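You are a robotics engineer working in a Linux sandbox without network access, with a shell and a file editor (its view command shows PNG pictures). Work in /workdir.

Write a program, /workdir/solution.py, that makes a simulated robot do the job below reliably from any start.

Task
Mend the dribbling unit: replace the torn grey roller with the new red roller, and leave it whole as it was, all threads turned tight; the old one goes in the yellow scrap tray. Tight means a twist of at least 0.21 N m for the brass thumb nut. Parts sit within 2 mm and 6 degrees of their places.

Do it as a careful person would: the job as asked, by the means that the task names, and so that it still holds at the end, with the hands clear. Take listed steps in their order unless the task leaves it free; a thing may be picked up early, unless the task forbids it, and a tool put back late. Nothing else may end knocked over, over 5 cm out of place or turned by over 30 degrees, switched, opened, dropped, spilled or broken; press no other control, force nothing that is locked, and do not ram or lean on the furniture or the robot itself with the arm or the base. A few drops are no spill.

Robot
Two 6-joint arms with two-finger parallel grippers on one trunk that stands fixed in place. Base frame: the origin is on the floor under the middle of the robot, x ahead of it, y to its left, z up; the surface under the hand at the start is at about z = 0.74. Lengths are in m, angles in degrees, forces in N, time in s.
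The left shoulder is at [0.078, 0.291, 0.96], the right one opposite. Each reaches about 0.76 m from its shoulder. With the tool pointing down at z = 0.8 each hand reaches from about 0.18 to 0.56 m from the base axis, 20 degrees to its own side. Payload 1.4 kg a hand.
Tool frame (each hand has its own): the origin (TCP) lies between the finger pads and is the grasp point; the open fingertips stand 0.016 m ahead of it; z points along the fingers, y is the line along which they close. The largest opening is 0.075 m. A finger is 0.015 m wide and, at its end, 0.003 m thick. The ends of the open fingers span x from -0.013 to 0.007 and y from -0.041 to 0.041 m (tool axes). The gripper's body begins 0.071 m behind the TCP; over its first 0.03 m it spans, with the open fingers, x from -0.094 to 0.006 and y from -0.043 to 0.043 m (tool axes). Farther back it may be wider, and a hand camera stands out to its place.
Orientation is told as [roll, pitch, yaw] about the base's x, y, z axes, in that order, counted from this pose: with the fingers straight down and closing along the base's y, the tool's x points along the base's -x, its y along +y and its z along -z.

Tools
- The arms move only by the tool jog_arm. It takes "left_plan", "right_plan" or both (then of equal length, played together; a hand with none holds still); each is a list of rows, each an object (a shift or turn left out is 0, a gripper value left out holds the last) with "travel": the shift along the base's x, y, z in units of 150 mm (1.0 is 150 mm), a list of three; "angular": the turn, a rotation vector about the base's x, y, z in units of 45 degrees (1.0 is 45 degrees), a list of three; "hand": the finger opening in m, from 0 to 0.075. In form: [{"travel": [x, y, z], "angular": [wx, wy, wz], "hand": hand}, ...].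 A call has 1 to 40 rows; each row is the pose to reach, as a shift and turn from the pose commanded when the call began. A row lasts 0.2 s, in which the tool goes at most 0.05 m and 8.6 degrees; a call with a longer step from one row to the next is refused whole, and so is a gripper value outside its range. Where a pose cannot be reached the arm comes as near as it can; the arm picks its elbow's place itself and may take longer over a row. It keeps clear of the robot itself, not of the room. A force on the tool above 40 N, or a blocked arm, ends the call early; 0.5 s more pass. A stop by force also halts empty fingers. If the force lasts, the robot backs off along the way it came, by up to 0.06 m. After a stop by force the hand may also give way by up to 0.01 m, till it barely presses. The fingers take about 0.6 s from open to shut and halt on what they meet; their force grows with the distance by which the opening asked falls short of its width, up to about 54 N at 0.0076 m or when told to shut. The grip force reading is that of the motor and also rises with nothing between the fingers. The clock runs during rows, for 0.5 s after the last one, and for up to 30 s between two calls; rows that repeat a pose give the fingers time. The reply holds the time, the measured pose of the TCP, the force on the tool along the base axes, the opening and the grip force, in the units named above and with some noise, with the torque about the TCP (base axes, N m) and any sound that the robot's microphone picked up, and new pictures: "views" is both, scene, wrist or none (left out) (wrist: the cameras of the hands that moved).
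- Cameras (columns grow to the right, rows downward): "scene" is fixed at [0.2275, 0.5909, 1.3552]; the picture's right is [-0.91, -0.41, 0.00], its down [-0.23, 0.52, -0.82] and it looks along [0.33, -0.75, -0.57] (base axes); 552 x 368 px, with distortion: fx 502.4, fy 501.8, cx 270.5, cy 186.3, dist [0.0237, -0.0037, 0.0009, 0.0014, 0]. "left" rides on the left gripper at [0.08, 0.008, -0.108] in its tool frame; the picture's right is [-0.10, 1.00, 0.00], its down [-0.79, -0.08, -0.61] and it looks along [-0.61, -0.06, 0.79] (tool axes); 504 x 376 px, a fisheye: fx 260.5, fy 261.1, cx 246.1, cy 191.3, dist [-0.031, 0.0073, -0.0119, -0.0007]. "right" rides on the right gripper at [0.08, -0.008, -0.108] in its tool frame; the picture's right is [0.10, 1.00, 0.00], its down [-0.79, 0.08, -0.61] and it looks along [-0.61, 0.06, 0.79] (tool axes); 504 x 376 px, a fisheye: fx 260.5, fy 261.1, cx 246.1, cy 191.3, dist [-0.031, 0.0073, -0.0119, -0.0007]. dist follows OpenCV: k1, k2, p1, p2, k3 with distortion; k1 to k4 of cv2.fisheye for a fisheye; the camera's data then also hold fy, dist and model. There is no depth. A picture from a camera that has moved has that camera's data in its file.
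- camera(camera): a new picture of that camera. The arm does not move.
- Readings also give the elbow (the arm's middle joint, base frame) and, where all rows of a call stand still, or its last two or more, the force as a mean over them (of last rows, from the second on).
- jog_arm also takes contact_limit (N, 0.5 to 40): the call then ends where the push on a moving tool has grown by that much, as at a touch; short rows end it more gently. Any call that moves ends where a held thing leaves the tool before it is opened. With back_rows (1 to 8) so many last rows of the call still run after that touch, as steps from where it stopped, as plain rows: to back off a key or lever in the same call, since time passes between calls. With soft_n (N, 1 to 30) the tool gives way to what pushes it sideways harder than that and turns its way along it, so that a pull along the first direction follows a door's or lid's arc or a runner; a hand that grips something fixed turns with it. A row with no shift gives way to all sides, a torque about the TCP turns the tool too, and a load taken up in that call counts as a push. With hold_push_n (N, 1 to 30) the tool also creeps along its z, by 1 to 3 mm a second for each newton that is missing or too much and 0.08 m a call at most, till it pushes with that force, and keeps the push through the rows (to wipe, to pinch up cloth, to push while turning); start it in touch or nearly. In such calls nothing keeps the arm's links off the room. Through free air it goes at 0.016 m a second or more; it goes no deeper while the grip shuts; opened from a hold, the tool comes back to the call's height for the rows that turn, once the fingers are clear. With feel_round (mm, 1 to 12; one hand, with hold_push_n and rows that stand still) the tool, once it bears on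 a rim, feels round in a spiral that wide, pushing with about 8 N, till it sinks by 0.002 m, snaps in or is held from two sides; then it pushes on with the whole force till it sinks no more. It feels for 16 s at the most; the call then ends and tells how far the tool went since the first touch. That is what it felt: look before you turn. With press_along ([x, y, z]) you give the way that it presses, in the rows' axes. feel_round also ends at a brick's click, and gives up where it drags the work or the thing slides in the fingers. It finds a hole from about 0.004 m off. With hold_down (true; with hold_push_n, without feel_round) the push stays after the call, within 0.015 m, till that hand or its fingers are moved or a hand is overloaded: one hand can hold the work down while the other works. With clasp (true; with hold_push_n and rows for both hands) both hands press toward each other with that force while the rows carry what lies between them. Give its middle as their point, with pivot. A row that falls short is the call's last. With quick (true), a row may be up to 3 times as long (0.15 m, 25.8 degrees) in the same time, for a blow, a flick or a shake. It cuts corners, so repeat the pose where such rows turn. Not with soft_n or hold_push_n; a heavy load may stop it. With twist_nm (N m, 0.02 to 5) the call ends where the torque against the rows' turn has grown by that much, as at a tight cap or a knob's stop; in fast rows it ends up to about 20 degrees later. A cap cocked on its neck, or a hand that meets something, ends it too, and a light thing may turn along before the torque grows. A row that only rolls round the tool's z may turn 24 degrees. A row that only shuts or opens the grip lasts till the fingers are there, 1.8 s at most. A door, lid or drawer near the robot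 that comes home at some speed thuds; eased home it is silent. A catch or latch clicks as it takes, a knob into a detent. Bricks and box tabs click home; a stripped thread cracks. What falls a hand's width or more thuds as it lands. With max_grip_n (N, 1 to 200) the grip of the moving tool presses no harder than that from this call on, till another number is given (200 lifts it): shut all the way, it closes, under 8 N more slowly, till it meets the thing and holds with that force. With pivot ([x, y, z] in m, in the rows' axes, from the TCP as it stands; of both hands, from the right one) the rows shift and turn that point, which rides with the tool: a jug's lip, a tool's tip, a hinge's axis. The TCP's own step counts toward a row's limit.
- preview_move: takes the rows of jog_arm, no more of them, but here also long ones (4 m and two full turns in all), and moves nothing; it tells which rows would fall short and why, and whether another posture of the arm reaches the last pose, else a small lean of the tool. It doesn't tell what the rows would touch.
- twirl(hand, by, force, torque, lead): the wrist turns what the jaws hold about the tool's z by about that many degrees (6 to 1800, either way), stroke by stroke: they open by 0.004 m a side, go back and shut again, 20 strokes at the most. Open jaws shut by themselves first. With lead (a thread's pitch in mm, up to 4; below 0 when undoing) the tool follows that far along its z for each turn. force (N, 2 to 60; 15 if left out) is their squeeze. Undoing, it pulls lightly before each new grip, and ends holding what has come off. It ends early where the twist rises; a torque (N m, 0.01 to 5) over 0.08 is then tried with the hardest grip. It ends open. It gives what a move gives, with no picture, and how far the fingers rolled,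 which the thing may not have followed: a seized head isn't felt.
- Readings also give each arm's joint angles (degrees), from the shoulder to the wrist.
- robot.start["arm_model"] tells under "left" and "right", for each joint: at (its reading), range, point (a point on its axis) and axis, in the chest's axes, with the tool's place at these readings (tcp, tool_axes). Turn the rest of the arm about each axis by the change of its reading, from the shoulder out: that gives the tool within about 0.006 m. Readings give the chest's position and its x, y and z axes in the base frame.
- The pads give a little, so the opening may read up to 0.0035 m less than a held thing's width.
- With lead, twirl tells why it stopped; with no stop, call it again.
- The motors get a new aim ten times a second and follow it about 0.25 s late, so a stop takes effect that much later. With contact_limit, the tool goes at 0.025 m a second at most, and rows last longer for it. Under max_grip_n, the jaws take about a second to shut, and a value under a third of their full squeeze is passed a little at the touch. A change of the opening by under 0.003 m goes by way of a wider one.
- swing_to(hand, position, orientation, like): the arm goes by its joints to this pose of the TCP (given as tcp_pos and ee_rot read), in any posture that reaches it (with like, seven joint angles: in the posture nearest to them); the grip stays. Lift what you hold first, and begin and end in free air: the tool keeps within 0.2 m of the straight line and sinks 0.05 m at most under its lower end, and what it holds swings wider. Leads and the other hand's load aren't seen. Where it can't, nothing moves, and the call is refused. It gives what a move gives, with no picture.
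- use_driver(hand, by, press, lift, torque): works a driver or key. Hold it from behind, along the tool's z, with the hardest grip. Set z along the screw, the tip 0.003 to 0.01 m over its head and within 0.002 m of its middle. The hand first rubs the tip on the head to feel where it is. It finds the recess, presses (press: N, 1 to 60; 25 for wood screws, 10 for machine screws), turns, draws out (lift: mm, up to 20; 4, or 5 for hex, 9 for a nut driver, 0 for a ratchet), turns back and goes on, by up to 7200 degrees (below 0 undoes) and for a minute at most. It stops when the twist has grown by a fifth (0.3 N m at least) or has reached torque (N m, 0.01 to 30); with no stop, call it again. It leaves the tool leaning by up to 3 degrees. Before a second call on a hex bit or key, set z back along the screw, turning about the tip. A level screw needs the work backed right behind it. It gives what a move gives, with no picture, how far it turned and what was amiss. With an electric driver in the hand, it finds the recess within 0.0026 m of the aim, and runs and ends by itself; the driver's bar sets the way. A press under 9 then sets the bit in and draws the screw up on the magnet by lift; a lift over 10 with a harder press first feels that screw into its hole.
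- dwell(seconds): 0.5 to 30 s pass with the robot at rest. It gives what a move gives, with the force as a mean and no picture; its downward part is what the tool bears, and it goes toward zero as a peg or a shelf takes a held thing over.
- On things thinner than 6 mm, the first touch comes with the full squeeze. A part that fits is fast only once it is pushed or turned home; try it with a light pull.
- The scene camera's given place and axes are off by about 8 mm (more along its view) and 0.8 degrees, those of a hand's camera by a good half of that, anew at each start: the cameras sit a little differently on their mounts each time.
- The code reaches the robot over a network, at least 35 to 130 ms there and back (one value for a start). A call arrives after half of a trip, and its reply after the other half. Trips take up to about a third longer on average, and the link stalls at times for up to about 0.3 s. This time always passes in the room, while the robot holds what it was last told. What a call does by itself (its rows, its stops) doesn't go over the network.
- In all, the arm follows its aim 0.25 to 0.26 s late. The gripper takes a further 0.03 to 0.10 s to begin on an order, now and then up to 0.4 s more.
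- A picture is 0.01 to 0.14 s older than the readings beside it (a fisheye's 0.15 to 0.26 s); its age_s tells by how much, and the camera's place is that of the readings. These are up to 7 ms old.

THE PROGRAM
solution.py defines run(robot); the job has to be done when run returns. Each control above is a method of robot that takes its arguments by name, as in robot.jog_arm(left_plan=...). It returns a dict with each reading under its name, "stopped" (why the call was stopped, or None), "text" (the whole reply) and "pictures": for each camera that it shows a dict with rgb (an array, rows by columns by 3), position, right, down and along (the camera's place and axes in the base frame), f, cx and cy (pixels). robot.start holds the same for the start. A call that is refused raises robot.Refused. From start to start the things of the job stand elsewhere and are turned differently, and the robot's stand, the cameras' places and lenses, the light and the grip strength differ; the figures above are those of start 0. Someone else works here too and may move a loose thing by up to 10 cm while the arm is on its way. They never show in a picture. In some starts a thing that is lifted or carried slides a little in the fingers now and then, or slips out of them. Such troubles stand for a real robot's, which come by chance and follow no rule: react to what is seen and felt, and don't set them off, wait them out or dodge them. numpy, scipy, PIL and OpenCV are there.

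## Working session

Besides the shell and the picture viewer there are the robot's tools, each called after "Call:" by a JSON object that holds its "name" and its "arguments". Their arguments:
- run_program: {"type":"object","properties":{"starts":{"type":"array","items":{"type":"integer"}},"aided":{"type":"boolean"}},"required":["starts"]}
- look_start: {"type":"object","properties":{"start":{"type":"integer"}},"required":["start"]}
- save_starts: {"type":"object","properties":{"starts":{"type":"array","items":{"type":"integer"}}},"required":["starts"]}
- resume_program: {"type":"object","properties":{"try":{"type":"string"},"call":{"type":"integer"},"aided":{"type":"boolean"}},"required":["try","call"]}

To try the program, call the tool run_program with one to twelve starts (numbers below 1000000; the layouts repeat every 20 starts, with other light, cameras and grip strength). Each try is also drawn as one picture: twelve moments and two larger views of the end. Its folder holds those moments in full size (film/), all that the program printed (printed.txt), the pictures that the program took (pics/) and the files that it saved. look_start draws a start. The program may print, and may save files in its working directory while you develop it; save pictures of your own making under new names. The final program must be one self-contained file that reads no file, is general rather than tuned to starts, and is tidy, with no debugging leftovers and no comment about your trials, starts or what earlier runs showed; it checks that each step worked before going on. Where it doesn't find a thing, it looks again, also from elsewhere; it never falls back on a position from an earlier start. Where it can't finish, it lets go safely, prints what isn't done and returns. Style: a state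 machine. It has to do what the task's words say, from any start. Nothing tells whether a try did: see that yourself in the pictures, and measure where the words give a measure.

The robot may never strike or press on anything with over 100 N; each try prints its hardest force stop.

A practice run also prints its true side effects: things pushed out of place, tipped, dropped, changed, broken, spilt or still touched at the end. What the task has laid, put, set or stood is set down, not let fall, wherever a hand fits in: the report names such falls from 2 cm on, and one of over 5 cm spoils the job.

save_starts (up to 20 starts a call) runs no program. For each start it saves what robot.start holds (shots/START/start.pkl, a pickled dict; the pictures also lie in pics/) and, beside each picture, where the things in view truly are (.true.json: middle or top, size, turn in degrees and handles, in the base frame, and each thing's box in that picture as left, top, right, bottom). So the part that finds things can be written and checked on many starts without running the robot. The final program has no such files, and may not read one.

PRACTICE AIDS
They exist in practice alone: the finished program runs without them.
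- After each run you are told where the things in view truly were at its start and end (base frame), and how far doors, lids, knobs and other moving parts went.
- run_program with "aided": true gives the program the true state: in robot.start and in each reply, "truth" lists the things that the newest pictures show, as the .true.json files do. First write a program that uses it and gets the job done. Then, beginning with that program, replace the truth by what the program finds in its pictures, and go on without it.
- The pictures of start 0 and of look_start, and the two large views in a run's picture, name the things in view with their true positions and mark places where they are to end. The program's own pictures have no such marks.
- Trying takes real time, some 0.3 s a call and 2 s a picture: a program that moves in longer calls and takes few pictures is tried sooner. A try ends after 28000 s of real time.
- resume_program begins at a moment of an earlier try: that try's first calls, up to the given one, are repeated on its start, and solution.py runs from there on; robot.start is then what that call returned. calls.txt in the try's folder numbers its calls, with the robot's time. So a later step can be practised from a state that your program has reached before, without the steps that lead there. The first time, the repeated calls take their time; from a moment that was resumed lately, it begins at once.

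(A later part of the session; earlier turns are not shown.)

```bash
cd /workdir && cat src/i_job.py; cat dev/trace.py dev/drop_lib.py dev/x_nut.py dev/dry.py dev/lib.py
```

```text
# -------------------------------------------------------------------------------- thumb nuts

PITCH, THREAD_TURNS = 1 * MM, 6
NUT_OPEN, NUT_SHUT = 38 * MM, 18 * MM
# Twists as read, in N m; the joints' friction may account for 0.12 of them.
FREE_TWIST, SLIP_TWIST, TIGHT_TWIST = 0.2, 0.35, 0.44


class Spanner:
    """Turns a thumb nut on its stud, stroke by stroke, with a hand that leans to reach it."""

    def __init__(self, bench, nut):
        self.bench, self.nut, self.seat = bench, nut, bench.unit @ nut.seat
        windows = [(self.window(hand), hand) for hand in bench.hands]
        (self.low, self.high), self.hand = max(windows, key=lambda pair: np.ptp(pair[0]) + 25 * (pair[1] is bench.hand))
        if self.high - self.low < 30:
            raise Trouble("no hand has room to turn the thumb nut")

    @property
    def height(self):
        return self.nut.frame[2, 3] - self.seat[2, 3]

    def grasp(self, yaw, lift=0.0):
        return shifted(self.seat @ on_nut(yaw), Z * (self.height + lift))

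    def window(self, hand):
        """The widest range of yaws, 120 degrees at the most, in which a hand's joints are at ease."""
        yaws = np.arange(-110, 111, 5)
        eases = np.array([hand.ease(self.grasp(yaw)) for yaw in yaws])
        ranges = [(end - start, eases[start:end + 1].min(), start, end)
                  for start in range(len(yaws)) for end in range(start, min(start + 25, len(yaws)))]
        _, _, start, end = max((entry for entry in ranges if entry[1] > 16), default=(0, 0, 0, 0))
        return yaws[start], yaws[end]

    def yaw(self):
        return yaw_of(inverse(self.seat) @ self.hand.pose)

    def arc(self, start, end, lift=0.0):
        return [self.grasp(yaw, lift) for yaw in np.linspace(start, end, int(abs(end - start) / 5) + 2)]

    def approach(self, start, end):
        """Comes over the nut and sees where the hand truly is along the strokes to come."""
        bench, hand = self.bench, self.hand
        bench.use(hand)
        bench.travel(self.grasp(end, 35 * MM), NUT_OPEN)
        bench.look(True)
        for yaw in (end, (start + end) / 2, start):
            hand.play(hand.rows(hand.chain(self.arc(self.yaw(), yaw, 14 * MM))))
            bench.look(True)

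    def take_hold(self, yaw):
        """Opens the fingers, swings back above the nut and grips it again."""
        hand = self.hand
        back = hand.chain(self.arc(self.yaw(), yaw, 12 * MM))
        down = hand.chain([self.grasp(yaw)], back[-1])
        hand.play([hand.target, back[1], back[1]] + hand.rows(back[1:], pace=1.2) + back[-1:] + hand.rows(down, 0.006), NUT_OPEN)
        hand.grip(NUT_SHUT)
        if abs(hand.opening - NUT_KIND.width + 1 * MM) > 4 * MM or gap(hand.pose, hand.goal) > 8 * MM:
            raise Trouble("the fingers missed the thumb nut")

    def stroke(self, start, end, **options):
        """One grip and turn; tells by how many turns it moved the nut, and whether it was stopped."""
        self.take_hold(start)
        before, stopped = self.yaw(), False
        try:
            self.hand.play(self.hand.rows(self.hand.chain(self.arc(start, end))), **options)
        except Stopped:
            stopped = True
        turns = (self.yaw() - before) / 360
        self.nut.frame = shifted(self.seat, Z * np.clip(self.height + turns * PITCH, 0, THREAD_TURNS * PITCH))
        return abs(turns), stopped

    def comes_off(self):
        """Pulls lightly at the gripped nut; a free one rises with the hand."""
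        hand, before = self.hand, self.hand.pose[2, 3]
        try:
            hand.rise(11 * MM)
        except Stopped:
            return False
        free = hand.pose[2, 3] - before > 6 * MM and hand.opening > NUT_KIND.width - 5 * MM
        if free:
            self.nut.frame = shifted(self.nut.frame, Z * (hand.pose[2, 3] - before))
        else:
            hand.rise(-11 * MM)
        return free

    def unscrew(self):
        """Turns the nut till it comes off the stud, and lifts it."""
        self.approach(self.low, self.high)
        turns, self.nut.tight = self.height / PITCH, False
        while turns < THREAD_TURNS + 0.05:
            turns += max(self.stroke(self.low, self.high)[0], 0.1)
        for _ in range(3 * THREAD_TURNS):
            self.stroke(self.low, (self.low + 2 * self.high) / 3)
            if self.comes_off():
                return self.bench.lift(self.nut, vec(0, 0, 18))
            self.stroke(self.low, self.high)
        raise Trouble("the thumb nut does not come off")

    def screw_on(self):
        """Runs the nut down till it bears on the bridge, and tightens it."""
        self.approach(self.high, self.low)
        turns = 0.0
        while turns < 2 * THREAD_TURNS:
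            moved, stopped = self.stroke(self.high, self.low, twist_nm=0.2)
            turns += max(moved, 0.1)
            if stopped and self.tighten():
                self.hand.grip(NUT_OPEN)
                self.hand.rest()
                self.hand.rise(30 * MM)
                return
        raise Trouble("the thumb nut does not get tight")

    def tighten(self):
        """Tells whether the nut got tight: the twist reached its mark, or held till the fingers slipped."""
        peaks = []
        for start in self.high - np.array([8, 20, 33]):
            peaks.append(self.wring(start))
            if not FREE_TWIST < peaks[-1] < TIGHT_TWIST:
                return peaks[-1] >= TIGHT_TWIST
        return sorted(peaks)[1] > SLIP_TWIST

    def wring(self, start):
        """Grips the nut and turns it on in small steps; gives the highest twist that lasted over two of them."""
        hand, twists, peak = self.hand, [0.0], 0.0
        self.take_hold(start)
        slack = max(hand.torque[2], 0)
        for yaw in np.arange(start - 3, max(start - 45, self.low), -3):
            hand.play(hand.chain([self.grasp(yaw)])[1:] * 2)
            twists.append(hand.torque[2] - slack)
            peak = max(peak, min(twists[-1], twists[-2] + 0.05))
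            if peak >= TIGHT_TWIST or twists[-1] < peak - 0.2 or (peak < FREE_TWIST and start - yaw > 18):
                break
        return peak


# ------------------------------------------------------------------------- the state machine

State = Enum("State", "SURVEY REMOVE_NUT REMOVE_BRIDGE SCRAP_OLD FIT_NEW FIT_BRIDGE FIT_NUT INSPECT RECOVER GIVE_UP DONE")
TASKS = {State.SURVEY: "find the unit, the new roller and the tray", State.REMOVE_NUT: "take the thumb nuts off",
         State.REMOVE_BRIDGE: "take the bridge off", State.SCRAP_OLD: "put the torn roller in the tray",
         State.FIT_NEW: "fit the new roller", State.FIT_BRIDGE: "put the bridge back",
         State.FIT_NUT: "screw the thumb nuts on tight", State.INSPECT: "look the unit over"}
TROUBLES, VISITS = 8, 20


class Job:
    """Each state's method does one step and gives the next state; trouble leads to RECOVER."""

    def __init__(self, robot):
        self.bench, self.setbacks = Porter(robot), (Trouble, robot.Refused)
        self.state = self.task = State.SURVEY
        self.troubles, self.visits, self.surveyed = Counter(), Counter(), False

    def run(self):
        while self.state is not State.DONE:
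            self.step()

    def step(self):
        if self.state in TASKS:
            self.task = self.state
            self.visits[self.task] += 1
        if self.troubles[self.task] >= TROUBLES or self.visits[self.task] > VISITS:
            self.state = State.GIVE_UP
        try:
            self.state = getattr(self, self.state.name.lower())()
        except self.setbacks as trouble:
            print(f"Trying to {TASKS[self.task]}: {trouble}")
            self.troubles[self.task] += 1
            self.state = State.RECOVER

    def next_state(self):
        """What is to be done next, as things stand."""
        bench = self.bench
        if not self.surveyed:
            return State.SURVEY
        scrapped = bench.in_tray(bench.old.frame)
        if not (bench.new.seated and bench.bridge.seated) and not all(nut.on_table for nut in bench.nuts):
            return State.REMOVE_NUT
        if not bench.new.seated and not bench.bridge.on_table:
            return State.REMOVE_BRIDGE
        steps = ((scrapped, State.SCRAP_OLD), (bench.new.seated, State.FIT_NEW), (bench.bridge.seated, State.FIT_BRIDGE),
                 (all(nut.tight for nut in bench.nuts), State.FIT_NUT))
        return next((state for done, state in steps if not done), State.INSPECT)

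    def survey(self):
        self.bench.calibrate()
        self.bench.survey()
        self.surveyed = True
        return self.next_state()

    def remove_nut(self):
        bench = self.bench
        nut = min((nut for nut in bench.nuts if not nut.on_table), key=lambda nut: nut.seated)
        if nut.seated:
            Spanner(bench, nut).unscrew()
            bench.set_down()
        else:
            bench.carry(nut, bench.parking(nut))
        return self.next_state()

    def remove_bridge(self):
        bench = self.bench
        bench.carry(bench.bridge, bench.parking(bench.bridge))
        return self.next_state()

    def scrap_old(self):
        bench = self.bench
        beds = [upright(vec(0, y, 17), yaw + half) for y in (-17, 17) for yaw in (-35, 0, 35) for half in (0, 180)]
        bench.carry(bench.old, [bench.tray.frame @ bed for bed in beds])
        return self.next_state()

    def fit(self, part, rise=0.0):
        self.bench.carry(part, [shifted(self.bench.unit @ part.seat, Z * rise)])
        return self.next_state()

    def fit_new(self):
        return self.fit(self.bench.new)

    def fit_bridge(self):
        return self.fit(self.bench.bridge)

    def fit_nut(self):
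        nut = min((nut for nut in self.bench.nuts if not nut.tight), key=lambda nut: (nut.on_table, not nut.seated))
        if not nut.seated:
            return self.fit(nut, THREAD_TURNS * PITCH)
        Spanner(self.bench, nut).screw_on()
        nut.tight = True
        return self.next_state()

    def inspect(self):
        """Measures each part's place in the unit, sees the torn roller in the tray, and takes the hands away."""
        bench = self.bench
        for parts in (bench.nuts + [bench.bridge, bench.new], [bench.old]):
            sights = bench.look_closely(bench.unit[:3, 3] + 50 * MM * Z if parts[0].seated else bench.old.frame[:3, 3])
            for part in parts:
                bench.verify(part, sights)
        if self.next_state() is not State.INSPECT:
            return self.next_state()
        bench.park()
        print("The new roller is in, both thumb nuts are tight and the torn roller lies in the tray.")
        return State.DONE

    def recover(self):
        """Gets clear, sets down what is held, and finds again what was lost."""
        bench = self.bench
        self.get_clear()
        if bench.held:
            bench.see_hold(bench.look())
            bench.set_down()
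        for part in bench.parts if self.surveyed else ():
            if part.lost:
                bench.search(part)
        return self.next_state()

    def get_clear(self):
        bench, hand = self.bench, self.bench.hand
        if not bench.holds():
            if bench.held:
                bench.held.frame = hand.pose @ bench.hold
                bench.held.lose()
                bench.held = None
            hand.grip(min(hand.opening + 12 * MM, 0.075))
        hand.rise(max(TABLE_Z + 0.115 - hand.goal[2, 3], 0))

    def give_up(self):
        """Lets go of what is held where it has something under it, takes the hands away and tells what is left."""
        bench = self.bench
        for action in (self.get_clear, lambda: bench.held and bench.set_down(), bench.let_go, bench.park):
            try:
                action()
            except self.setbacks as trouble:
                print(f"Letting go: {trouble}")
        print("Not done: " + "; ".join(task for state, task in TASKS.items() if state.value >= self.task.value))
        return State.DONE


def run(robot):
    Job(robot).run()

import pickle,time,traceback,os
np.set_printoptions(precision=2,suppress=True,linewidth=200,formatter={'float':lambda x:'%.1f'%x})
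LOG=[];DEV={'calls':0}
def fmt(tw): return np.r_[tw[:3]*1000,np.degrees(tw[3:])]
def pz(T): return 'None' if T is None else '(%.0f %.0f %.1f y%.0f t%.0f)'%(*(T[:3,3]*1000),yaw_of(T),np.degrees(np.arccos(min(abs(T[2,2]),1))) if T[2,2]<-0.5 and DEV.get('tool',1) else tilt_of(T))
def say(*a): print('%4d|'%DEV['calls'],*a,flush=True)
def truths(name):
    return ' '.join('%s y%.0f t%.0f'%((np.array(t['centre'])*1000).round().astype(int),t['yaw'],t.get('tilt',-1)) for t in DEV.get('truth') or [] if t['name']==name and 'centre' in t)
class Spy:
    def __init__(s,r): s.r=r; s.start=r.start; s.Refused=r.Refused
    def __getattr__(s,k):
        if k.startswith('__'): raise AttributeError(k)
        def f(**kw):
            DEV['calls']+=1; rep=getattr(s.r,k)(**kw)
            if rep.get('truth'): DEV['truth']=rep['truth']
            extra=[l for l in rep['text'].split('\n') if l.startswith(('stopped','left hand','right hand','sound','the mic','heard')) or 'sound' in l or 'microphone' in l]
            if extra: say('   !',k,extra)
            if k=='jog_arm': DEV.setdefault('tw',[]).append('%.0f'%(100*rep[DEV['job'].bench.hand.name+'_torque'][2]))
            if k=='camera': DEV['pic']=rep['pictures'][kw['camera']]
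            return rep
        return f
_th=Spanner.take_hold
def take_hold(self,y): DEV['tw']=[]; _th(self,y)
Spanner.take_hold=take_hold
_look=Hand.look
def look(self):
    view=_look(self); b=DEV['job'].bench
    LOG.append(dict(hand=self.name,call=DEV['calls'],pic=DEV['pic'],read=self.read,angles=self.angles,opening=self.opening,mount=self.mount,truth=DEV.get('truth'),camera=view.camera,view=view,unit=b.unit,frames=[p.frame for p in b.parts],lost=[p.lost for p in b.parts],seated=[p.seated for p in b.parts],held=b.parts.index(b.held) if b.held else None,hold=b.hold))
    return view
Hand.look=look
_learn=Hand.learn
def learn(self,T):
    f=DEV.get('fit'); say('    learn',self.name[0],'%.2f n%.0f'%(f.match,f.count),fmt(difference(T,self.pose))); _learn(self,T)
Hand.learn=learn
_Fit=Fit.__init__
def fit_init(self,*a,**k): _Fit(self,*a,**k); DEV['fit']=self
Fit.__init__=fit_init
_refit=refit
def refit(view,colour,pieces,frame,*a):
    s,T=_refit(view,colour,pieces,frame,*a); say('    refit c%d %.2f m%.2f'%(colour,s,DEV['fit'].match),'(%.0f %.0f %.1f y%.0f t%.0f)'%(*(T[:3,3]*1000),yaw_of(T),tilt_of(T)),fmt(difference(T,frame))); return s,T
def wrap_method(cls,name,after=None):
    old=getattr(cls,name)
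    def f(self,*a,**k):
        t0=time.time()
        try: r=old(self,*a,**k)
        except Exception as e:
            if not isinstance(e,Trouble): say(traceback.format_exc())
            raise
        say(' ',name,after(self,r,*a) if after else '','%.0fs'%(time.time()-t0)); return r
    setattr(cls,name,f)
def hs(h): return '%s %s lag %s o%.1f F%s Tz%.2f'%(h.name[0],pz(h.pose),fmt(difference(h.pose,h.goal))[:3],h.opening*1000,h.force,h.torque[2])
wrap_method(Bench,'travel',lambda s,r,*a:hs(s.hand))
wrap_method(Bench,'examine',lambda s,r,p,x:'%s %s %s %s'%(r,x*1000,pz(p.frame),truths(p.name)))
wrap_method(Hand,'creep',lambda s,r,*a:hs(s))
wrap_method(Hand,'press',lambda s,r,*a:hs(s))
wrap_method(Hand,'rise',lambda s,r,*a:hs(s))
wrap_method(Porter,'lift',lambda s,r,p,h:p.name+' '+truths(p.name))
wrap_method(Porter,'choose',lambda s,r,*a:pz(r))
wrap_method(Porter,'merits',lambda s,r,*a:str(r.max(axis=(1,2),initial=-np.inf).round(0).tolist()))
wrap_method(Porter,'align',lambda s,r,p,h:str(np.array(s.miss(p))*1000)+truths(s.held.name))
wrap_method(Porter,'lower',lambda s,r,p,x:str(np.array(s.miss(p))*1000)+truths(s.held.name))
wrap_method(Porter,'release',lambda s,r,*a:' | '.join(truths(p.name) for p in s.parts[1:5]))
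wrap_method(Spanner,'__init__',lambda s,r,*a:'%s %d %d'%(s.hand.name,s.low,s.high))
wrap_method(Spanner,'stroke',lambda s,r,*a:'%.0f %s h%.1f %s %s'%(r[0]*360,'STOP' if r[1] else '',s.height*1000,hs(s.hand),truths(s.nut.name)))
wrap_method(Spanner,'comes_off',lambda s,r,*a:str(r))
wrap_method(Spanner,'wring',lambda s,r,*a:'%.2f %s %s %s'%(r,' '.join(DEV.pop('tw',[])[-17:]),hs(s.hand),truths(s.nut.name)))
def snapshot(job):
    b=job.bench
    return dict(job={k:(v.name if isinstance(v,State) else v) for k,v in vars(job).items() if k in ('state','task','surveyed')},unit=b.unit,table=vars(b.table),hand=b.hands.index(b.hand),held=b.parts.index(b.held) if b.held else None,hold=b.hold,
        parts=[{k:v for k,v in vars(p).items() if k!='kind'} for p in b.parts],
        hands=[dict({k:v for k,v in vars(h).items() if k not in ('robot','nominal','linkage','reply')},zero=h.linkage.zero) for h in b.hands])
def restore(job,robot,path):
    S=pickle.load(open(path,'rb')); b=job.bench
    for k,v in S['job'].items(): setattr(job,k,State[v] if isinstance(v,str) else v)
    b.unit,b.hold,b.hand=S['unit'],S['hold'],b.hands[S['hand']]; vars(b.table).update(S['table']); b.held=None if S['held'] is None else b.parts[S['held']]
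    for p,d in zip(b.parts,S['parts']): vars(p).update(d)
    for h,d in zip(b.hands,S['hands']):
        z=d.pop('zero'); vars(h).update(d); h.nominal=Linkage(*h.model); h.linkage=Linkage(*h.model); h.linkage.zero=z
    r=robot.dwell(seconds=0.5)
    for h in b.hands: h.note(r)
_step=Job.step
def step(self):
    if self.surveyed: pickle.dump(snapshot(self),open('ck_%03d_%s.pkl'%(DEV['calls'],self.state.name),'wb'))
    say('==========>',self.state.name,'%.0fs'%(time.time()-DEV['t0'])); _step(self)
Job.step=step
def run(robot):
    DEV['t0']=time.time()
    if 'RESUME' in globals():
        robot.start.setdefault('pictures',{}); S0=pickle.load(open('/workdir/shots/0/start.pkl','rb'))
        spy=Spy(robot); spy.start=S0; job=DEV['job']=Job(spy); restore(job,spy,RESUME); DEV['calls']+=int(os.path.basename(RESUME).split('_')[1])
    else: job=DEV['job']=Job(Spy(robot))
    try: globals().get('main',Job.run)(job)
    finally:
        for l in LOG: l['camera']=l.pop('view').camera
        pickle.dump(dict(log=LOG,table=(job.bench.table.room,job.bench.table.height),start={k:v for k,v in robot.start.items() if k!='pictures'}),open('log.pkl','wb'))

def drop_test(job,part,places_of,scenarios,limit=7):
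    """scenarios: poses of the part in the unit's frame at which the fingers open"""
    b=job.bench; todo=list(scenarios); st={'n':0}
    _put=Porter.put
    class Done(Exception): pass
    def put(self,places):
        goal=places_of()
        if not any(norm((p-goal[0])[:3,3])<1e-4 for p in places): return _put(self,places)
        if st.get('t0'): say('######## RECOVERED in %d steps %.0fs'%(st['n'],time.time()-st['t0']))
        while todo:
            T=self.unit@todo.pop(0); fr=turned(part,[T]); g=inverse(self.hold)
            vals=[min(self.hand.ease(f@g),20)-gap(f@g,self.hand.goal)/0.03 for f in fr]; T=fr[int(np.argmax(vals))]
            if self.hand.ease(T@g)<3: say('skip'); continue
            self.travel(T@g); self.hand.grip(part.kind.width+12*MM); self.hand.look()
            say('######## DROP',len(scenarios)-len(todo),pz(T),truths(part.name)); st['n']=0; st['t0']=time.time()
            raise Stopped('dropped')
        raise Done()
    Porter.put=put
    try:
        while st['n']<limit:
            st['n']+=1
            try: say('--- carry'); b.carry(part,places_of())
            except Trouble as e:
                say('TROUBLE',e)
                for k in range(2):
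                    try: say('--- recover'); job.recover(); break
                    except Trouble as e: say('TROUBLE',e)
                else: say('######## FAILED to recover',truths(part.name)); return
        say('######## FAILED too many steps',truths(part.name))
    except Done: say('######## ALL DONE'); Porter.put=_put; b.set_down()
    finally: Porter.put=_put
def at(x,y,z,yaw=0,roll=0,pitch=0): return pose(vec(x,y,z))@spun(Z,yaw)@spun(X,pitch)@spun(Y,roll)

RESUME='/workdir/runs/023_start4/ck_117_REMOVE_NUT.pkl'
def main(job):
    b=job.bench; nut=[n for n in b.nuts if not n.seated][0]; sy=np.sign(nut.seat[1,3])
    drop_test(job,nut,lambda:[shifted(b.unit@nut.seat,Z*0.006)],[at(8,47*sy,80),at(22,60*sy,80),at(-5,25*sy,90),at(-35,30*sy,90),at(26,48*sy,80),at(-55,50*sy,90),at(10,20*sy,90)])
from s1 import *
cv2.setNumThreads(1)
def pz(T): return '(%.0f %.0f %.0f y%.0f l%.0f)'%(*(T[:3,3]*1000),yaw_of(T),np.degrees(np.arccos(min(abs(T[2,2]),1))))
class R:
    class Refused(Exception): pass
out=[]
def play(self,rows,opening=None,**o):
    self.target=self.angles=rows[-1]; self.rowsum=getattr(self,'rowsum',0)+len(rows)
    if opening is not None: self.opening=max(opening,B.held.kind.width-0.001) if B.held else opening
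Hand.play=play; Hand.rest=lambda s:None
Bench.look=lambda s,n=False:None; Bench.sight=lambda s,*a:True; Porter.see_hold=lambda s,v,n=0:None; Porter.check_gear=lambda s,v:None; Bench.verify=lambda s,p,x:None; Porter.feel_hold=lambda s:None
Porter.confirm=lambda s,v,p:p
def lower(s,place,seating):
    s.hand.move(place@inverse(s.hold)); out.append('>%s m%.0f'%(pz(s.hand.pose)+' t%.0f'%np.degrees(np.arcsin(s.hand.pose[2,1])),s.merit(s.hand,s.held,s.hand.pose)))
Porter.lower=lower
_lift=Porter.lift
def lift(s,part,h):
    out.append(('\n   ' if part.kind.rest else '')+'%s %s %s m%.0f'%(part.name[:9],s.hand.name[0],pz(s.hand.pose)+' t%.0f'%np.degrees(np.arcsin(s.hand.pose[2,1])),s.merit(s.hand,part,s.hand.pose))); _lift(s,part,h)
Porter.lift=lift
def unscrew(s):
    s.approach(s.low,s.high); s.hand.move(s.grasp((s.low+2*s.high)/3)); out.append('[%s %d %d]'%(s.hand.name[0],s.low,s.high)); s.bench.lift(s.nut,0.03)
Spanner.unscrew=unscrew
def screw_on(s): s.approach(s.high,s.low); s.hand.rise(0.02); out.append('[%s %d %d]'%(s.hand.name[0],s.low,s.high))
Spanner.screw_on=screw_on
maps=[]
for s in map(int,sys.argv[1:]):
    t0=time.time(); out.clear()
    r=R(); r.start=pickle.load(open(f'/workdir/shots/{s}/start.pkl','rb'))
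    L=load(runs(s))['log']; Ut,Rt,Tt,cams=pickle.load(open(f'/workdir/v/cams{s}.pkl','rb'))
    job=Job(r); B=job.bench; B.unit=Ut; B.new.lies_at(Rt); B.tray.lies_at(pose([*Tt['centre'][:2],0.74])); job.surveyed=True
    for p in B.nuts+[B.bridge,B.old]: p.frame,p.seated,p.lost=Ut@p.seat,True,False
    for k,l in enumerate(L):
        if k<2: continue
        v=l['view']; tool=l['tool']
        if k in cams: v.camera,tool=cams[k]
        B.table.add(v,B.scene()+[(fingers(0.075),tool)])
    for h in B.hands: h.move(station(h,*PARK))
    job.state=State.REMOVE_NUT; Job.run.__globals__['TROUBLES']=1
    job.run()
    print(s,'%.0fs'%(time.time()-t0),' '.join(out),flush=True)
    im=np.dstack([np.clip(B.table.room*4000,0,255),np.clip(B.table.room*4000,0,255),np.clip(B.table.height*4000,0,255)]).astype(np.uint8)[::-1,::-1]
    cv2.imwrite(f'/workdir/v/map{s:02d}.png',im)
import glob,pickle,sys
for _f in sorted(glob.glob('/workdir/src/[a-y]_*.py')): exec(compile(open(_f).read(),_f,'exec'))
from mont import mont
np.set_printoptions(precision=2,suppress=True,linewidth=200)
def draw(view,moving,others=(),s=3,box=None,gamma=0.6,pad=12,col=None):
    im=(255*np.clip(view.rgb[:,:,::-1]/255.,0,1)**gamma).astype(np.uint8)
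    e=Edges(view,list(moving),list(others),3)
    if box is None:
        if len(e.pixels)==0: box=(0,0,504,376)
        else:
            lo=np.maximum(e.pixels.min(0)-pad,0).astype(int);hi=(e.pixels.max(0)+pad).astype(int); box=(*lo,*hi)
    x0,y0,x1,y1=box
    c=cv2.resize(im[y0:y1,x0:x1],None,fx=s,fy=s,interpolation=cv2.INTER_CUBIC)
    if len(e.pixels):
      pl,w=e.nearest(np.zeros(len(e.pixels)),0.8)
      for p,ww in zip(e.pixels,w):
        q=((p-[x0,y0]+.5)*s-.5)*16
        cv2.circle(c,(int(q[0]),int(q[1])),14,col or ((0,255,0) if ww>0.3 else (0,0,255)),-1,cv2.LINE_AA,4)
    return c
def load(run):
    D=pickle.load(open(f'/workdir/runs/{run}/log.pkl','rb'))
    for l in D['log']:
        v=View(l['pic']); v.camera=l['camera']; l['view']=v; l['tool']=l['camera']@inverse(l['mount'])
    return D
def ortho(view,origin,u,v,ur,vr,s=8,gamma=0.7,step=5):
    us=np.arange(ur[0],ur[1],1/s); vs=np.arange(vr[0],vr[1],1/s)
    P=origin+us[None,:,None]*u*MM+vs[:,None,None]*v*MM
    px=view.project(P).astype(np.float32)
    im=cv2.remap((255*np.clip(view.rgb[:,:,::-1]/255.,0,1)**gamma).astype(np.uint8),px[...,0],px[...,1],cv2.INTER_CUBIC)
    for a in range(int(np.ceil(ur[0]/step))*step,int(ur[1]),step):
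        x=int((a-ur[0])*s); cv2.line(im,(x,im.shape[0]-8),(x,im.shape[0]),(0,255,255),1)
        if a%(2*step)==0: cv2.putText(im,str(a),(x-10,im.shape[0]-10),0,0.4,(0,255,255),1)
        for b in range(int(np.ceil(vr[0]/step))*step,int(vr[1]),step): cv2.circle(im,(x,int((b-vr[0])*s)),1,(0,0,255),-1)
    for b in range(int(np.ceil(vr[0]/step))*step,int(vr[1]),step):
        if b%(2*step)==0: cv2.putText(im,str(b),(2,int((b-vr[0])*s)+4),0,0.4,(0,255,255),1)
    return im
```

```bash
cd /workdir/dev && cat s1.py && sed -i "s/s.merit(s.hand,s.held,s.hand.pose))/s.merit(s.hand,s.held,s.hand.pose@s.hold,Grasp(inverse(s.hold))))/; s/s.merit(s.hand,part,s.hand.pose))/s.merit(s.hand,part,part.frame,Grasp(inverse(part.frame)@s.hand.pose)))/; s/s.bench.lift(s.nut,0.03)/s.bench.lift(s.nut,Z*0.03)/" dry.py && export OMP_NUM_THREADS=1 OPENBLAS_NUM_THREADS=1 && (time python3 dry.py 0 1 2 3 4 5 6 7 8 9 > /tmp/dryA.txt 2>&1 & time python3 dry.py 10 11 12 13 14 15 16 17 18 19 > /tmp/dryB.txt 2>&1; wait); cat /tmp/dryA.txt /tmp/dryB.txt | cut -c1-900
```

```text
from lib import *
import time
def runs(s): return glob.glob(f'/workdir/runs/02[01]_start{s}')[0].split('/')[-1]
WHOLE=[(RIG,np.eye(4)),(BRIDGE,BRIDGE_SEAT),(OLD_ROLLER,ROLLER_SEAT)]+[(NUT,NUT_SEATS[s]) for s in SIDES]
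def tr(l,name):
    t=[t for t in l['truth'] if t['name']==name and 'centre' in t]
    return t[0] if t else None
if __name__=='__main__':
  for s in map(int,sys.argv[1:]):
    D=load(runs(s))
    Ut=[np.array(tr(l,'blue clamp bridge')['centre'])-[.001,0,.057] for l in D['log'] if tr(l,'blue clamp bridge')][0]
    for k,l in enumerate(D['log']):
        v=l['view']; own=[(fingers(l['opening']),l['tool'])]; t0=time.time()
        for blob,mid,yaw in blobs(v,BLUE,TABLE_Z+0.056,(80,190)):
            out=[]
            for y in (yaw,yaw+180):
                U=upright(mid+Z*TABLE_Z,y)@pose(vec(-1,0,0))
                sc=[(a,U@b) for a,b in WHOLE]
                o0=overlap(v,blob,BLUE,sc,own)
                f=Fit(v,sc,own,freedom((8,8,8),(2,2,6)),U[:3,3]+Z*0.04,(24,12,6,3,3))
                U2=f.motion@U
                o=overlap(v,blob,BLUE,[(a,U2@b) for a,b in WHOLE],own)
                out.append('o0 %.2f m %.2f n %3.0f o %.2f %s'%(o0,f.match,f.count,o,np.r_[(U2[:3,3]-Ut)*1000,np.degrees(rotvec_of(U2[:3,:3]))].round(0)))
            print(s,k,blob.sum(),' | '.join(out))
Still running in the background as job /tmp/bash_jobs.1000/eb9f58cf07c5 (pid 5525).
```

```bash
cat /tmp/dryA.txt /tmp/dryB.txt | cut -c1-900; ps aux | grep dry.py | head
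```

```text
The new roller is in, both thumb nuts are tight and the torn roller lies in the tray.
0 83s [l -95 25] brass thu l (502 -1 815 y-15 l30) t-0 m4 >(380 -9 760 y-15 l30) t-0 m16 [l -85 35] brass thu l (502 102 815 y-5 l30) t-0 m10 >(380 110 760 y-5 l30) t-0 m16 blue clam l (502 50 814 y-0 l30) t-0 m16 >(320 50 768 y-0 l30) t-0 m16 
   torn grey r (476 62 785 y90 l33) t-0 m16 >(500 -181 764 y90 l33) t-0 m16 
   new red r r (588 -42 760 y30 l35) t-0 m16 >(474 24 785 y90 l38) t-17 m9 blue clam l (320 50 768 y-0 l30) t-0 m16 >(502 50 814 y-0 l30) t-0 m16 brass thu l (381 -7 760 y-30 l30) t-0 m16 >(504 2 821 y-60 l30) t0 m16 [l -95 25] brass thu l (382 114 760 y-60 l30) t0 m16 >(504 106 821 y-60 l30) t0 m16 [l -85 35]
The new roller is in, both thumb nuts are tight and the torn roller lies in the tray.
1 103s [l -80 25] brass thu l (552 49 815 y-10 l30) t-0 m4 >(445 -34 760 y-10 l30) t-0 m16 [l -75 45] brass thu l (552 152 815 y5 l30) t-0 m5 >(475 235 760 y5 l30) t-0 m16 blue clam l (552 100 814 y-0 l30) t-0 m16 >(371 52 768 y30 l30) t-0 m16 
   torn grey r (524 112 785 y90 l37) t-17 m6 >(550 -131 764 y90 l33) t-0 m16 
   new red r l (433 86 761 y-55 l25) t0 m16 >(420 267 761 y-90 l25) t0 m16 
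   new red r l (420 261 761 y90 l25) t0 m12 >(524 119 786 y-90 l30) t17 m12 blue clam l (371 52 768 y30 l30) t-0 m16 >(552 100 814 y-0 l30) t-0 m16 brass thu l (446 -32 760 y-30 l30) t-0 m16 >(554 52 821 y-60 l30) t0 m16 [l -75 25] brass thu l (475 235 760 y-0 l30) t-0 m16 >(554 156 821 y-60 l30) t0 m16 [l -75 45]
The new roller is in, both thumb nuts are tight and the torn roller lies in the tray.
2 72s [l -95 25] brass thu l (502 -1 815 y-15 l30) t-0 m4 >(380 -9 760 y-15 l30) t-0 m16 [l -85 35] brass thu l (502 102 815 y-5 l30) t-0 m10 >(380 110 760 y-5 l30) t-0 m16 blue clam l (502 50 814 y-0 l30) t-0 m16 >(320 50 768 y-0 l30) t-0 m16 
   torn grey r (476 62 785 y90 l33) t-0 m16 >(500 -181 764 y90 l33) t-0 m16 
   new red r l (495 174 761 y9 l14) t-0 m16 >(476 68 786 y-90 l14) t0 m16 blue clam l (320 50 768 y-0 l30) t-0 m16 >(502 50 814 y-0 l30) t-0 m16 brass thu l (381 -7 760 y-30 l30) t-0 m16 >(504 2 821 y-60 l30) t0 m16 [l -95 25] brass thu l (382 114 760 y-60 l30) t0 m16 >(504 106 821 y-60 l30) t0 m16 [l -85 35]
The new roller is in, both thumb nuts are tight and the torn roller lies in the tray.
3 113s [l -95 25] brass thu l (502 -1 815 y-15 l30) t-0 m4 >(380 -9 760 y-15 l30) t-0 m16 [l -85 35] brass thu l (502 102 815 y-5 l30) t-0 m10 >(380 110 760 y-5 l30) t-0 m16 blue clam l (502 50 814 y-0 l30) t-0 m16 >(320 50 768 y-0 l30) t-0 m16 
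   torn grey r (476 62 785 y90 l33) t-0 m16 >(500 -181 764 y90 l33) t-0 m16 
   new red r l (580 212 761 y-39 l25) t0 m16 >(415 262 761 y-90 l25) t0 m16 
   new red r l (415 257 761 y90 l14) t-0 m16 >(476 68 786 y-90 l14) t0 m16 blue clam l (320 50 768 y-0 l30) t-0 m16 >(502 50 814 y-0 l30) t-0 m16 brass thu l (381 -7 760 y-30 l30) t-0 m16 >(504 2 821 y-60 l30) t0 m16 [l -95 25] brass thu l (382 114 760 y-60 l30) t0 m16 >(504 106 821 y-60 l30) t0 m16 [l -85 35]
The new roller is in, both thumb nuts are tight and the torn roller lies in the tray.
4 64s [l -95 25] brass thu l (502 -1 815 y-15 l30) t-0 m4 >(380 21 760 y-15 l30) t-0 m16 [l -85 35] brass thu l (502 102 815 y-5 l30) t-0 m10 >(380 155 760 y-5 l30) t-0 m16 blue clam l (502 50 814 y-0 l30) t-0 m16 >(320 -10 768 y-0 l30) t-0 m16 
   torn grey r (476 62 785 y90 l33) t-0 m16 >(500 -181 764 y90 l33) t-0 m16 
   new red r l (342 100 761 y-17 l14) t-0 m16 >(476 68 786 y-90 l14) t0 m16 blue clam l (320 -10 768 y-0 l30) t-0 m16 >(502 50 814 y-0 l30) t-0 m16 brass thu l (382 24 760 y-60 l30) t0 m16 >(504 2 821 y-60 l30) t0 m16 [l -95 25] brass thu l (381 158 760 y-30 l30) t0 m16 >(504 106 821 y-60 l30) t0 m16 [l -85 35]
The new roller is in, both thumb nuts are tight and the torn roller lies in the tray.
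5 100s [l -90 30] brass thu l (502 49 815 y-10 l30) t-0 m4 >(380 41 760 y-10 l30) t-0 m16 [l -80 40] brass thu l (502 152 815 y-0 l30) t-0 m7 >(380 160 760 y-0 l30) t-0 m16 blue clam l (502 100 814 y-0 l30) t-0 m16 >(320 100 768 y-0 l30) t-0 m16 
   torn grey r (474 113 786 y90 l30) t-17 m12 >(500 -130 765 y90 l25) t-0 m16 
   new red r l (579 52 763 y-87 l26) t17 m5 >(476 121 789 y-90 l20) t0 m16 blue clam l (320 100 768 y-0 l30) t-0 m16 >(502 100 814 y-0 l30) t-0 m16 brass thu l (381 43 760 y-30 l30) t-0 m16 >(504 52 821 y-60 l30) t0 m16 [l -90 30] brass thu l (381 163 760 y-30 l30) t0 m16 >(504 156 821 y-60 l30) t0 m16 [l -80 40]
The new roller is in, both thumb nuts are tight and the torn roller lies in the tray.
10 115s [r -35 85] brass thu r (503 -106 815 y45 l30) t-0 m16 >(381 -114 760 y45 l30) t0 m16 [r -25 95] brass thu r (504 -2 815 y55 l30) t-0 m13 >(382 6 760 y55 l30) t-0 m16 blue clam r (502 -50 814 y0 l30) t0 m16 >(320 -50 768 y0 l30) t0 m16 
   torn grey r (476 -37 786 y90 l25) t-0 m16 >(500 -280 765 y90 l25) t-0 m16 
   new red r l (421 119 761 y-86 l25) t0 m16 >(353 70 761 y-0 l25) t0 m16 
   new red r r (353 70 761 y0 l25) t0 m16 >(476 -37 786 y90 l25) t-0 m16 blue clam r (320 -50 768 y0 l30) t0 m16 >(502 -50 814 y0 l30) t0 m16 brass thu r (385 -115 760 y90 l30) t0 m16 >(507 -107 821 y90 l30) t-0 m16 [r -35 85] brass thu r (382 6 760 y60 l30) t-0 m16 >(504 -2 821 y60 l30) t-0 m16 [r -25 95]
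The new roller is in, both thumb nuts are tight and the torn roller lies in the tray.
11 92s [l -90 30] brass thu l (502 49 815 y-10 l30) t-0 m4 >(380 41 760 y-10 l30) t-0 m16 [l -80 40] brass thu l (502 152 815 y-0 l30) t-0 m7 >(380 160 760 y-0 l30) t-0 m16 blue clam l (502 100 814 y-0 l30) t-0 m16 >(320 100 768 y-0 l30) t-0 m16 
   torn grey r (474 113 786 y90 l30) t-17 m12 >(500 -130 765 y90 l25) t-0 m16 
   new red r l (580 157 763 y-86 l26) t17 m7 >(476 121 789 y-90 l20) t0 m16 blue clam l (320 100 768 y-0 l30) t-0 m16 >(502 100 814 y-0 l30) t-0 m16 brass thu l (381 43 760 y-30 l30) t-0 m16 >(504 52 821 y-60 l30) t0 m16 [l -90 30] brass thu l (381 163 760 y-30 l30) t0 m16 >(504 156 821 y-60 l30) t0 m16 [l -80 40]
The new roller is in, both thumb nuts are tight and the torn roller lies in the tray.
12 75s [l -85 35] brass thu l (502 98 815 y-5 l30) t-0 m5 >(350 45 760 y-5 l30) t-0 m16 [l -70 50] brass thu l (502 201 815 y10 l30) t-0 m4 >(410 284 760 y10 l30) t-0 m16 blue clam l (502 150 814 y-0 l30) t-0 m16 >(350 270 768 y0 l30) t-0 m16 
   torn grey l (474 170 785 y-90 l37) t17 m12 >(488 -76 764 y-55 l33) t0 m16 
   new red r l (376 134 761 y-59 l14) t0 m16 >(476 168 786 y-90 l14) t0 m16 blue clam l (350 270 768 y0 l30) t0 m16 >(502 150 814 y0 l30) t-0 m16 brass thu l (351 48 760 y-30 l30) t-0 m16 >(504 102 821 y-60 l30) t-0 m16 [l -85 35] brass thu l (410 285 760 y-0 l30) t-0 m16 >(504 206 821 y-60 l30) t-0 m16 [l -70 50]
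The new roller is in, both thumb nuts are tight and the torn roller lies in the tray.
13 74s [l -95 25] brass thu l (502 -1 815 y-15 l30) t-0 m4 >(380 -9 760 y-15 l30) t-0 m16 [l -85 35] brass thu l (502 102 815 y-5 l30) t-0 m10 >(380 110 760 y-5 l30) t-0 m16 blue clam l (502 50 814 y-0 l30) t-0 m16 >(320 50 768 y-0 l30) t-0 m16 
   torn grey r (476 62 785 y90 l33) t-0 m16 >(500 -181 764 y90 l33) t-0 m16 
   new red r l (581 150 760 y-82 l33) t0 m10 >(474 70 785 y-90 l37) t17 m12 blue clam l (320 50 768 y-0 l30) t-0 m16 >(502 50 814 y-0 l30) t-0 m16 brass thu l (381 -7 760 y-30 l30) t-0 m16 >(504 2 821 y-60 l30) t0 m16 [l -95 25] brass thu l (382 114 760 y-60 l30) t0 m16 >(504 106 821 y-60 l30) t0 m16 [l -85 35]
The new roller is in, both thumb nuts are tight and the torn roller lies in the tray.
14 99s [l -95 25] brass thu l (502 -1 815 y-15 l30) t-0 m4 >(380 -9 760 y-15 l30) t-0 m16 [l -85 35] brass thu l (502 102 815 y-5 l30) t-0 m10 >(380 110 760 y-5 l30) t-0 m16 blue clam l (502 50 814 y-0 l30) t-0 m16 >(320 50 768 y-0 l30) t-0 m16 
   torn grey r (476 62 785 y90 l33) t-0 m16 >(500 -181 764 y90 l33) t-0 m16 
   new red r l (575 238 761 y48 l25) t-0 m16 >(415 288 761 y90 l25) t-0 m16 
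   new red r l (415 293 761 y-90 l14) t-0 m16 >(476 68 786 y-90 l14) t0 m16 blue clam l (320 50 768 y-0 l30) t-0 m16 >(502 50 814 y-0 l30) t-0 m16 brass thu l (381 -7 760 y-30 l30) t-0 m16 >(504 2 821 y-60 l30) t0 m16 [l -95 25] brass thu l (382 114 760 y-60 l30) t0 m16 >(504 106 821 y-60 l30) t0 m16 [l -85 35]
The new roller is in, both thumb nuts are tight and the torn roller lies in the tray.
15 119s [l -85 35] brass thu l (502 98 815 y-5 l30) t-0 m5 >(380 90 760 y-5 l30) t-0 m16 [l -70 50] brass thu l (502 201 815 y10 l30) t-0 m4 >(380 209 760 y10 l30) t-0 m16 blue clam l (502 150 814 y-0 l30) t-0 m16 >(320 150 768 y0 l30) t-0 m16 
   torn grey l (474 170 785 y-90 l37) t17 m12 >(488 -76 764 y-55 l33) t0 m16 
   new red r l (603 362 761 y13 l25) t-0 m16 >(400 328 761 y90 l25) t-0 m16 
   new red r l (400 333 761 y-90 l14) t0 m16 >(476 168 786 y-90 l14) t0 m16 blue clam l (320 150 768 y0 l30) t-0 m16 >(502 150 814 y0 l30) t-0 m16 brass thu l (382 94 760 y-60 l30) t0 m16 >(504 102 821 y-60 l30) t0 m16 [l -85 35] brass thu l (380 210 760 y0 l30) t-0 m16 >(504 206 821 y-60 l30) t0 m16 [l -70 50]
agent     5550  0.0  0.0   4320  2620 ?        S    01:26   0:00 grep dry.py
```

```bash
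cd /workdir/dev && cat fall.py; sleep 330; cat /tmp/dryA.txt /tmp/dryB.txt | grep -v "^The new" | awk '/^(6|7|8|9|16|17|18|19) /{p=1} /^(0|1|2|3|4|5|10|11|12|13|14|15) /{p=0} p' | cut -c1-700; grep -h Trying /tmp/dry?.txt
```

```text
from lib import *
import mujoco
def geoms(shape,T,fixed):
    out=[];meshes=[]
    for s in shape.bodies:
        if s.colour==HOLE: continue
        if s.axis is not None:
            a,b=(apply(T,s.centre+e*s.axis) for e in s.span)
            out.append('<geom type="cylinder" size="%f" fromto="%f %f %f %f %f %f"/>'%(s.radius,*a,*b))
        else:
            P=np.array([p for r in s.ridges for p in r[:2]]); lo,hi=P.min(0),P.max(0); c=apply(T,(lo+hi)/2); q=Rotation.from_matrix(T[:3,:3]).as_quat()[[3,0,1,2]]
            out.append('<geom type="box" size="%f %f %f" pos="%f %f %f" quat="%f %f %f %f"/>'%(*(hi-lo)/2,*c,*q))
    return ''.join(out)
def world(shape,scene):
    xml='<mujoco><option timestep="0.0005" cone="elliptic"/><default><geom friction="0.5 0.004 0.0002" condim="6" solref="0.004 0.7" density="2500"/></default><worldbody><geom type="plane" size="2 2 .1"/>'
    xml+=''.join(geoms(s,T,1) for s,T in scene)+'<body><freejoint/>'+geoms(shape,np.eye(4),0)+'</body></worldbody></mujoco>'
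    m=mujoco.MjModel.from_xml_string(xml); return m,mujoco.MjData(m)
def drop(m,d,T,v,w):
    mujoco.mj_resetData(m,d); d.qpos[:3]=T[:3,3]; d.qpos[3:]=Rotation.from_matrix(T[:3,:3]).as_quat()[[3,0,1,2]]; d.qvel[:3]=v; d.qvel[3:]=w
    mujoco.mj_step(m,d,4000)
    return pose(d.qpos[:3].copy(),Rotation.from_quat(d.qpos[[4,5,6,3]]).as_matrix())
rng=np.random.default_rng(0); R={}
I=np.eye(4)
for name,shape,seat,scene,h in (('nut',NUT,NUT_SEATS[1],[(RIG,I),(BRIDGE,BRIDGE_SEAT),(OLD_ROLLER,ROLLER_SEAT),(NUT,NUT_SEATS[-1])],(17,36)),('bridge',BRIDGE,BRIDGE_SEAT,[(RIG,I),(OLD_ROLLER,ROLLER_SEAT)],(27,48)),('roller',OLD_ROLLER,ROLLER_SEAT,[(RIG,I)],(20,48))):
    m,d=world(shape,scene); R[name]=[]
    for k in range(80):
        a=rng.uniform(0.5,1.5)*np.pi if name!='nut' else rng.uniform(0.4,1.1)*np.pi; u=np.array([np.cos(a),np.sin(a),0]); along=0 if k%2 else rng.uniform(0,0.08)
        off=rng.normal(size=3)*[2.5e-3,2.5e-3,0]+u*along+Z*(rng.uniform(*h) if k%2 else h[1])*MM
        T=nudged(seat,np.r_[off,rng.normal(size=3)*0.04])
        E=drop(m,d,T,u*(0 if k%2 else 0.1),rng.normal(size=3)*1.5); R[name].append(E)
    print(name,[(*(E[:3,3]*1000).round().astype(int).tolist(),int(tilt_of(E) if name!='roller' else np.degrees(np.arcsin(abs(E[2,1]))))) for E in R[name]])
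pickle.dump(R,open('/workdir/v/falls.pkl','wb'))
6 116s [r -35 85] brass thu r (503 -106 815 y45 l30) t-0 m16 >(381 -114 760 y45 l30) t0 m16 [r -25 95] brass thu r (504 -2 815 y55 l30) t-0 m13 >(382 6 760 y55 l30) t-0 m16 blue clam r (502 -50 814 y0 l30) t0 m16 >(320 -50 768 y0 l30) t0 m16 
   torn grey r (476 -37 786 y90 l25) t-0 m16 >(500 -280 765 y90 l25) t-0 m16 
   new red r l (414 139 761 y-85 l25) t0 m16 >(366 94 761 y-30 l25) t0 m16 
   new red r r (366 94 761 y-30 l25) t0 m16 >(476 -37 786 y90 l25) t-0 m16 blue clam r (320 -50 768 y0 l30) t0 m16 >(502 -50 814 y0 l30) t0 m16 brass thu r (385 -115 760 y90 l30) t0 m16 >(507 -107 821 y90 l30) t-0 m16 [r -35 85] brass thu r (382 6 760 y60 l30) t-0 m16 >(504 -2 821 y60 l30) t-0 m16 [r -25 95]
7 86s [l -80 25] brass thu l (552 49 815 y-10 l30) t-0 m4 >(430 41 760 y-10 l30) t-0 m16 [l -75 45] brass thu l (552 152 815 y5 l30) t-0 m5 >(475 235 760 y5 l30) t-0 m16 blue clam l (552 100 814 y-0 l30) t-0 m16 >(370 85 768 y-0 l30) t-0 m16 
   torn grey r (524 112 785 y90 l37) t-17 m6 >(550 -131 764 y90 l33) t-0 m16 
   new red r l (399 253 761 y-74 l25) t-0 m16 >(524 119 786 y-90 l30) t17 m12 blue clam l (370 85 768 y-0 l30) t-0 m16 >(552 100 814 y-0 l30) t-0 m16 brass thu l (431 43 760 y-30 l30) t-0 m16 >(554 52 821 y-60 l30) t0 m16 [l -75 25] brass thu l (475 235 760 y-0 l30) t-0 m16 >(554 156 821 y-60 l30) t0 m16 [l -75 45]
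8 127s [l -80 25] brass thu l (552 49 815 y-10 l30) t-0 m4 >(430 71 760 y-10 l30) t-0 m16 [l -75 45] brass thu l (552 152 815 y5 l30) t-0 m5 >(430 205 760 y5 l30) t-0 m16 blue clam l (552 100 814 y-0 l30) t-0 m16 >(370 40 768 y-0 l30) t-0 m16 
   torn grey r (524 112 785 y90 l37) t-17 m6 >(550 -131 764 y90 l33) t-0 m16 
   new red r l (401 152 761 y-22 l25) t-0 m16 >(375 252 761 y-90 l25) t-0 m16 
   new red r l (375 247 761 y90 l14) t-0 m15 >(526 118 786 y-90 l14) t-0 m14 blue clam l (370 40 768 y-0 l30) t-0 m16 >(552 100 814 y-0 l30) t-0 m16 brass thu l (431 73 760 y-30 l30) t-0 m16 >(554 52 821 y-60 l30) t0 m16 [l -75 25] brass thu l (431 208 760 y-30 l30) t0 m16 >(554 156 821 y-60 l30) t0 m16 [l -75 45]
16 81s [l -95 25] brass thu l (502 -1 815 y-15 l30) t-0 m4 >(380 -9 760 y-15 l30) t-0 m16 [l -85 35] brass thu l (502 102 815 y-5 l30) t-0 m10 >(380 110 760 y-5 l30) t-0 m16 blue clam l (502 50 814 y-0 l30) t-0 m16 >(320 50 768 y-0 l30) t-0 m16 
   torn grey r (476 62 785 y90 l33) t-0 m16 >(500 -181 764 y90 l33) t-0 m16 
   new red r l (350 214 761 y-29 l14) t0 m16 >(476 68 786 y-90 l14) t0 m16 blue clam l (320 50 768 y-0 l30) t-0 m16 >(502 50 814 y-0 l30) t-0 m16 brass thu l (381 -7 760 y-30 l30) t-0 m16 >(504 2 821 y-60 l30) t0 m16 [l -95 25] brass thu l (382 114 760 y-60 l30) t0 m16 >(504 106 821 y-60 l30) t0 m16 [l -85 35]
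17 83s [r -35 85] brass thu r (503 -106 815 y45 l30) t-0 m16 >(381 -114 760 y45 l30) t0 m16 [r -25 95] brass thu r (504 -2 815 y55 l30) t-0 m13 >(412 96 760 y55 l30) t-0 m16 blue clam r (502 -50 814 y0 l30) t0 m16 >(305 -50 768 y0 l30) t0 m16 
   torn grey r (476 -37 786 y90 l25) t-0 m16 >(500 -280 765 y90 l25) t-0 m16 
   new red r r (385 12 761 y81 l25) t-0 m16 >(476 -37 786 y90 l25) t-0 m16 blue clam r (305 -50 768 y0 l30) t0 m16 >(502 -50 814 y0 l30) t0 m16 brass thu r (385 -115 760 y90 l30) t0 m16 >(507 -107 821 y90 l30) t-0 m16 [r -35 85] brass thu r (412 96 760 y60 l30) t-0 m16 >(504 -2 821 y60 l30) t-0 m16 [r -25 95]
18 123s [l -95 25] brass thu l (502 -1 815 y-15 l30) t-0 m4 >(380 -9 760 y-15 l30) t-0 m16 [l -85 35] brass thu l (502 102 815 y-5 l30) t-0 m10 >(380 110 760 y-5 l30) t-0 m16 blue clam l (502 50 814 y-0 l30) t-0 m16 >(320 50 768 y-0 l30) t-0 m16 
   torn grey r (476 62 785 y90 l33) t-0 m16 >(500 -181 764 y90 l33) t-0 m16 
   new red r l (598 127 763 y-78 l26) t17 m7 >(476 71 789 y-90 l20) t0 m16 blue clam l (320 50 768 y-0 l30) t-0 m16 >(502 50 814 y-0 l30) t-0 m16 brass thu l (381 -7 760 y-30 l30) t-0 m16 >(504 2 821 y-60 l30) t0 m16 [l -95 25] brass thu l (382 114 760 y-60 l30) t0 m16 >(504 106 821 y-60 l30) t0 m16 [l -85 35]
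```

```bash
cd /workdir; grep -c "^The new" /tmp/dryA.txt /tmp/dryB.txt; grep -h -A3 -E "^(9|19) " /tmp/dry?.txt | cut -c1-500; grep -h -E "Trying|Not done|Error" /tmp/dry?.txt; ps aux | grep dry.py | head -3
```

```text
/tmp/dryA.txt:10
/tmp/dryB.txt:10
9 90s [l -80 25] brass thu l (552 49 815 y-10 l30) t-0 m4 >(430 41 760 y-10 l30) t-0 m16 [l -75 45] brass thu l (552 152 815 y5 l30) t-0 m5 >(430 100 760 y5 l30) t-0 m16 blue clam l (552 100 814 y-0 l30) t-0 m16 >(370 70 768 y-0 l30) t-0 m16 
   torn grey r (524 112 785 y90 l37) t-17 m6 >(550 -131 764 y90 l33) t-0 m16 
   new red r l (413 199 761 y23 l25) t-0 m16 >(524 119 786 y-90 l30) t17 m12 blue clam l (370 70 768 y-0 l30) t-0 m16 >(552 100 814 y-0 l30) t-0 m16 brass thu l (431 43 760 y-30 l30) t-0 m16 >(554 52 821 y-60 l30) t0 m16 [l -75 25] brass thu l (431 103 760 y-30 l30) t-0 m16 >(554 156 821 y-60 l30) t0 m16 [l -75 45]
--
19 128s [l -90 30] brass thu l (502 49 815 y-10 l30) t-0 m4 >(380 41 760 y-10 l30) t-0 m16 [l -80 40] brass thu l (502 152 815 y-0 l30) t-0 m7 >(380 160 760 y-0 l30) t-0 m16 blue clam l (502 100 814 y-0 l30) t-0 m16 >(320 100 768 y-0 l30) t-0 m16 
   torn grey r (474 113 786 y90 l30) t-17 m12 >(500 -130 765 y90 l25) t-0 m16 
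   new red r l (531 309 764 y26 l25) t-0 m16 >(415 338 761 y90 l25) t-0 m16 
   new red r l (415 343 761 y-90 l14) t0 m16 >(476 118 786 y-90 l14) t0 m16 blue clam l (320 100 768 y-0 l30) t-0 m16 >(502 100 814 y-0 l30) t-0 m16 brass thu l (381 43 760 y-30 l30) t-0 m16 >(504 52 821 y-60 l30) t0 m16 [l -90 30] brass thu l (381 163 760 y-30 l30) t0 m16 >(504 156 821 y-60 l30) t0 m16 [l -80 40]
agent     5602  0.0  0.0   4320  2684 ?        S    01:38   0:00 grep dry.py
```

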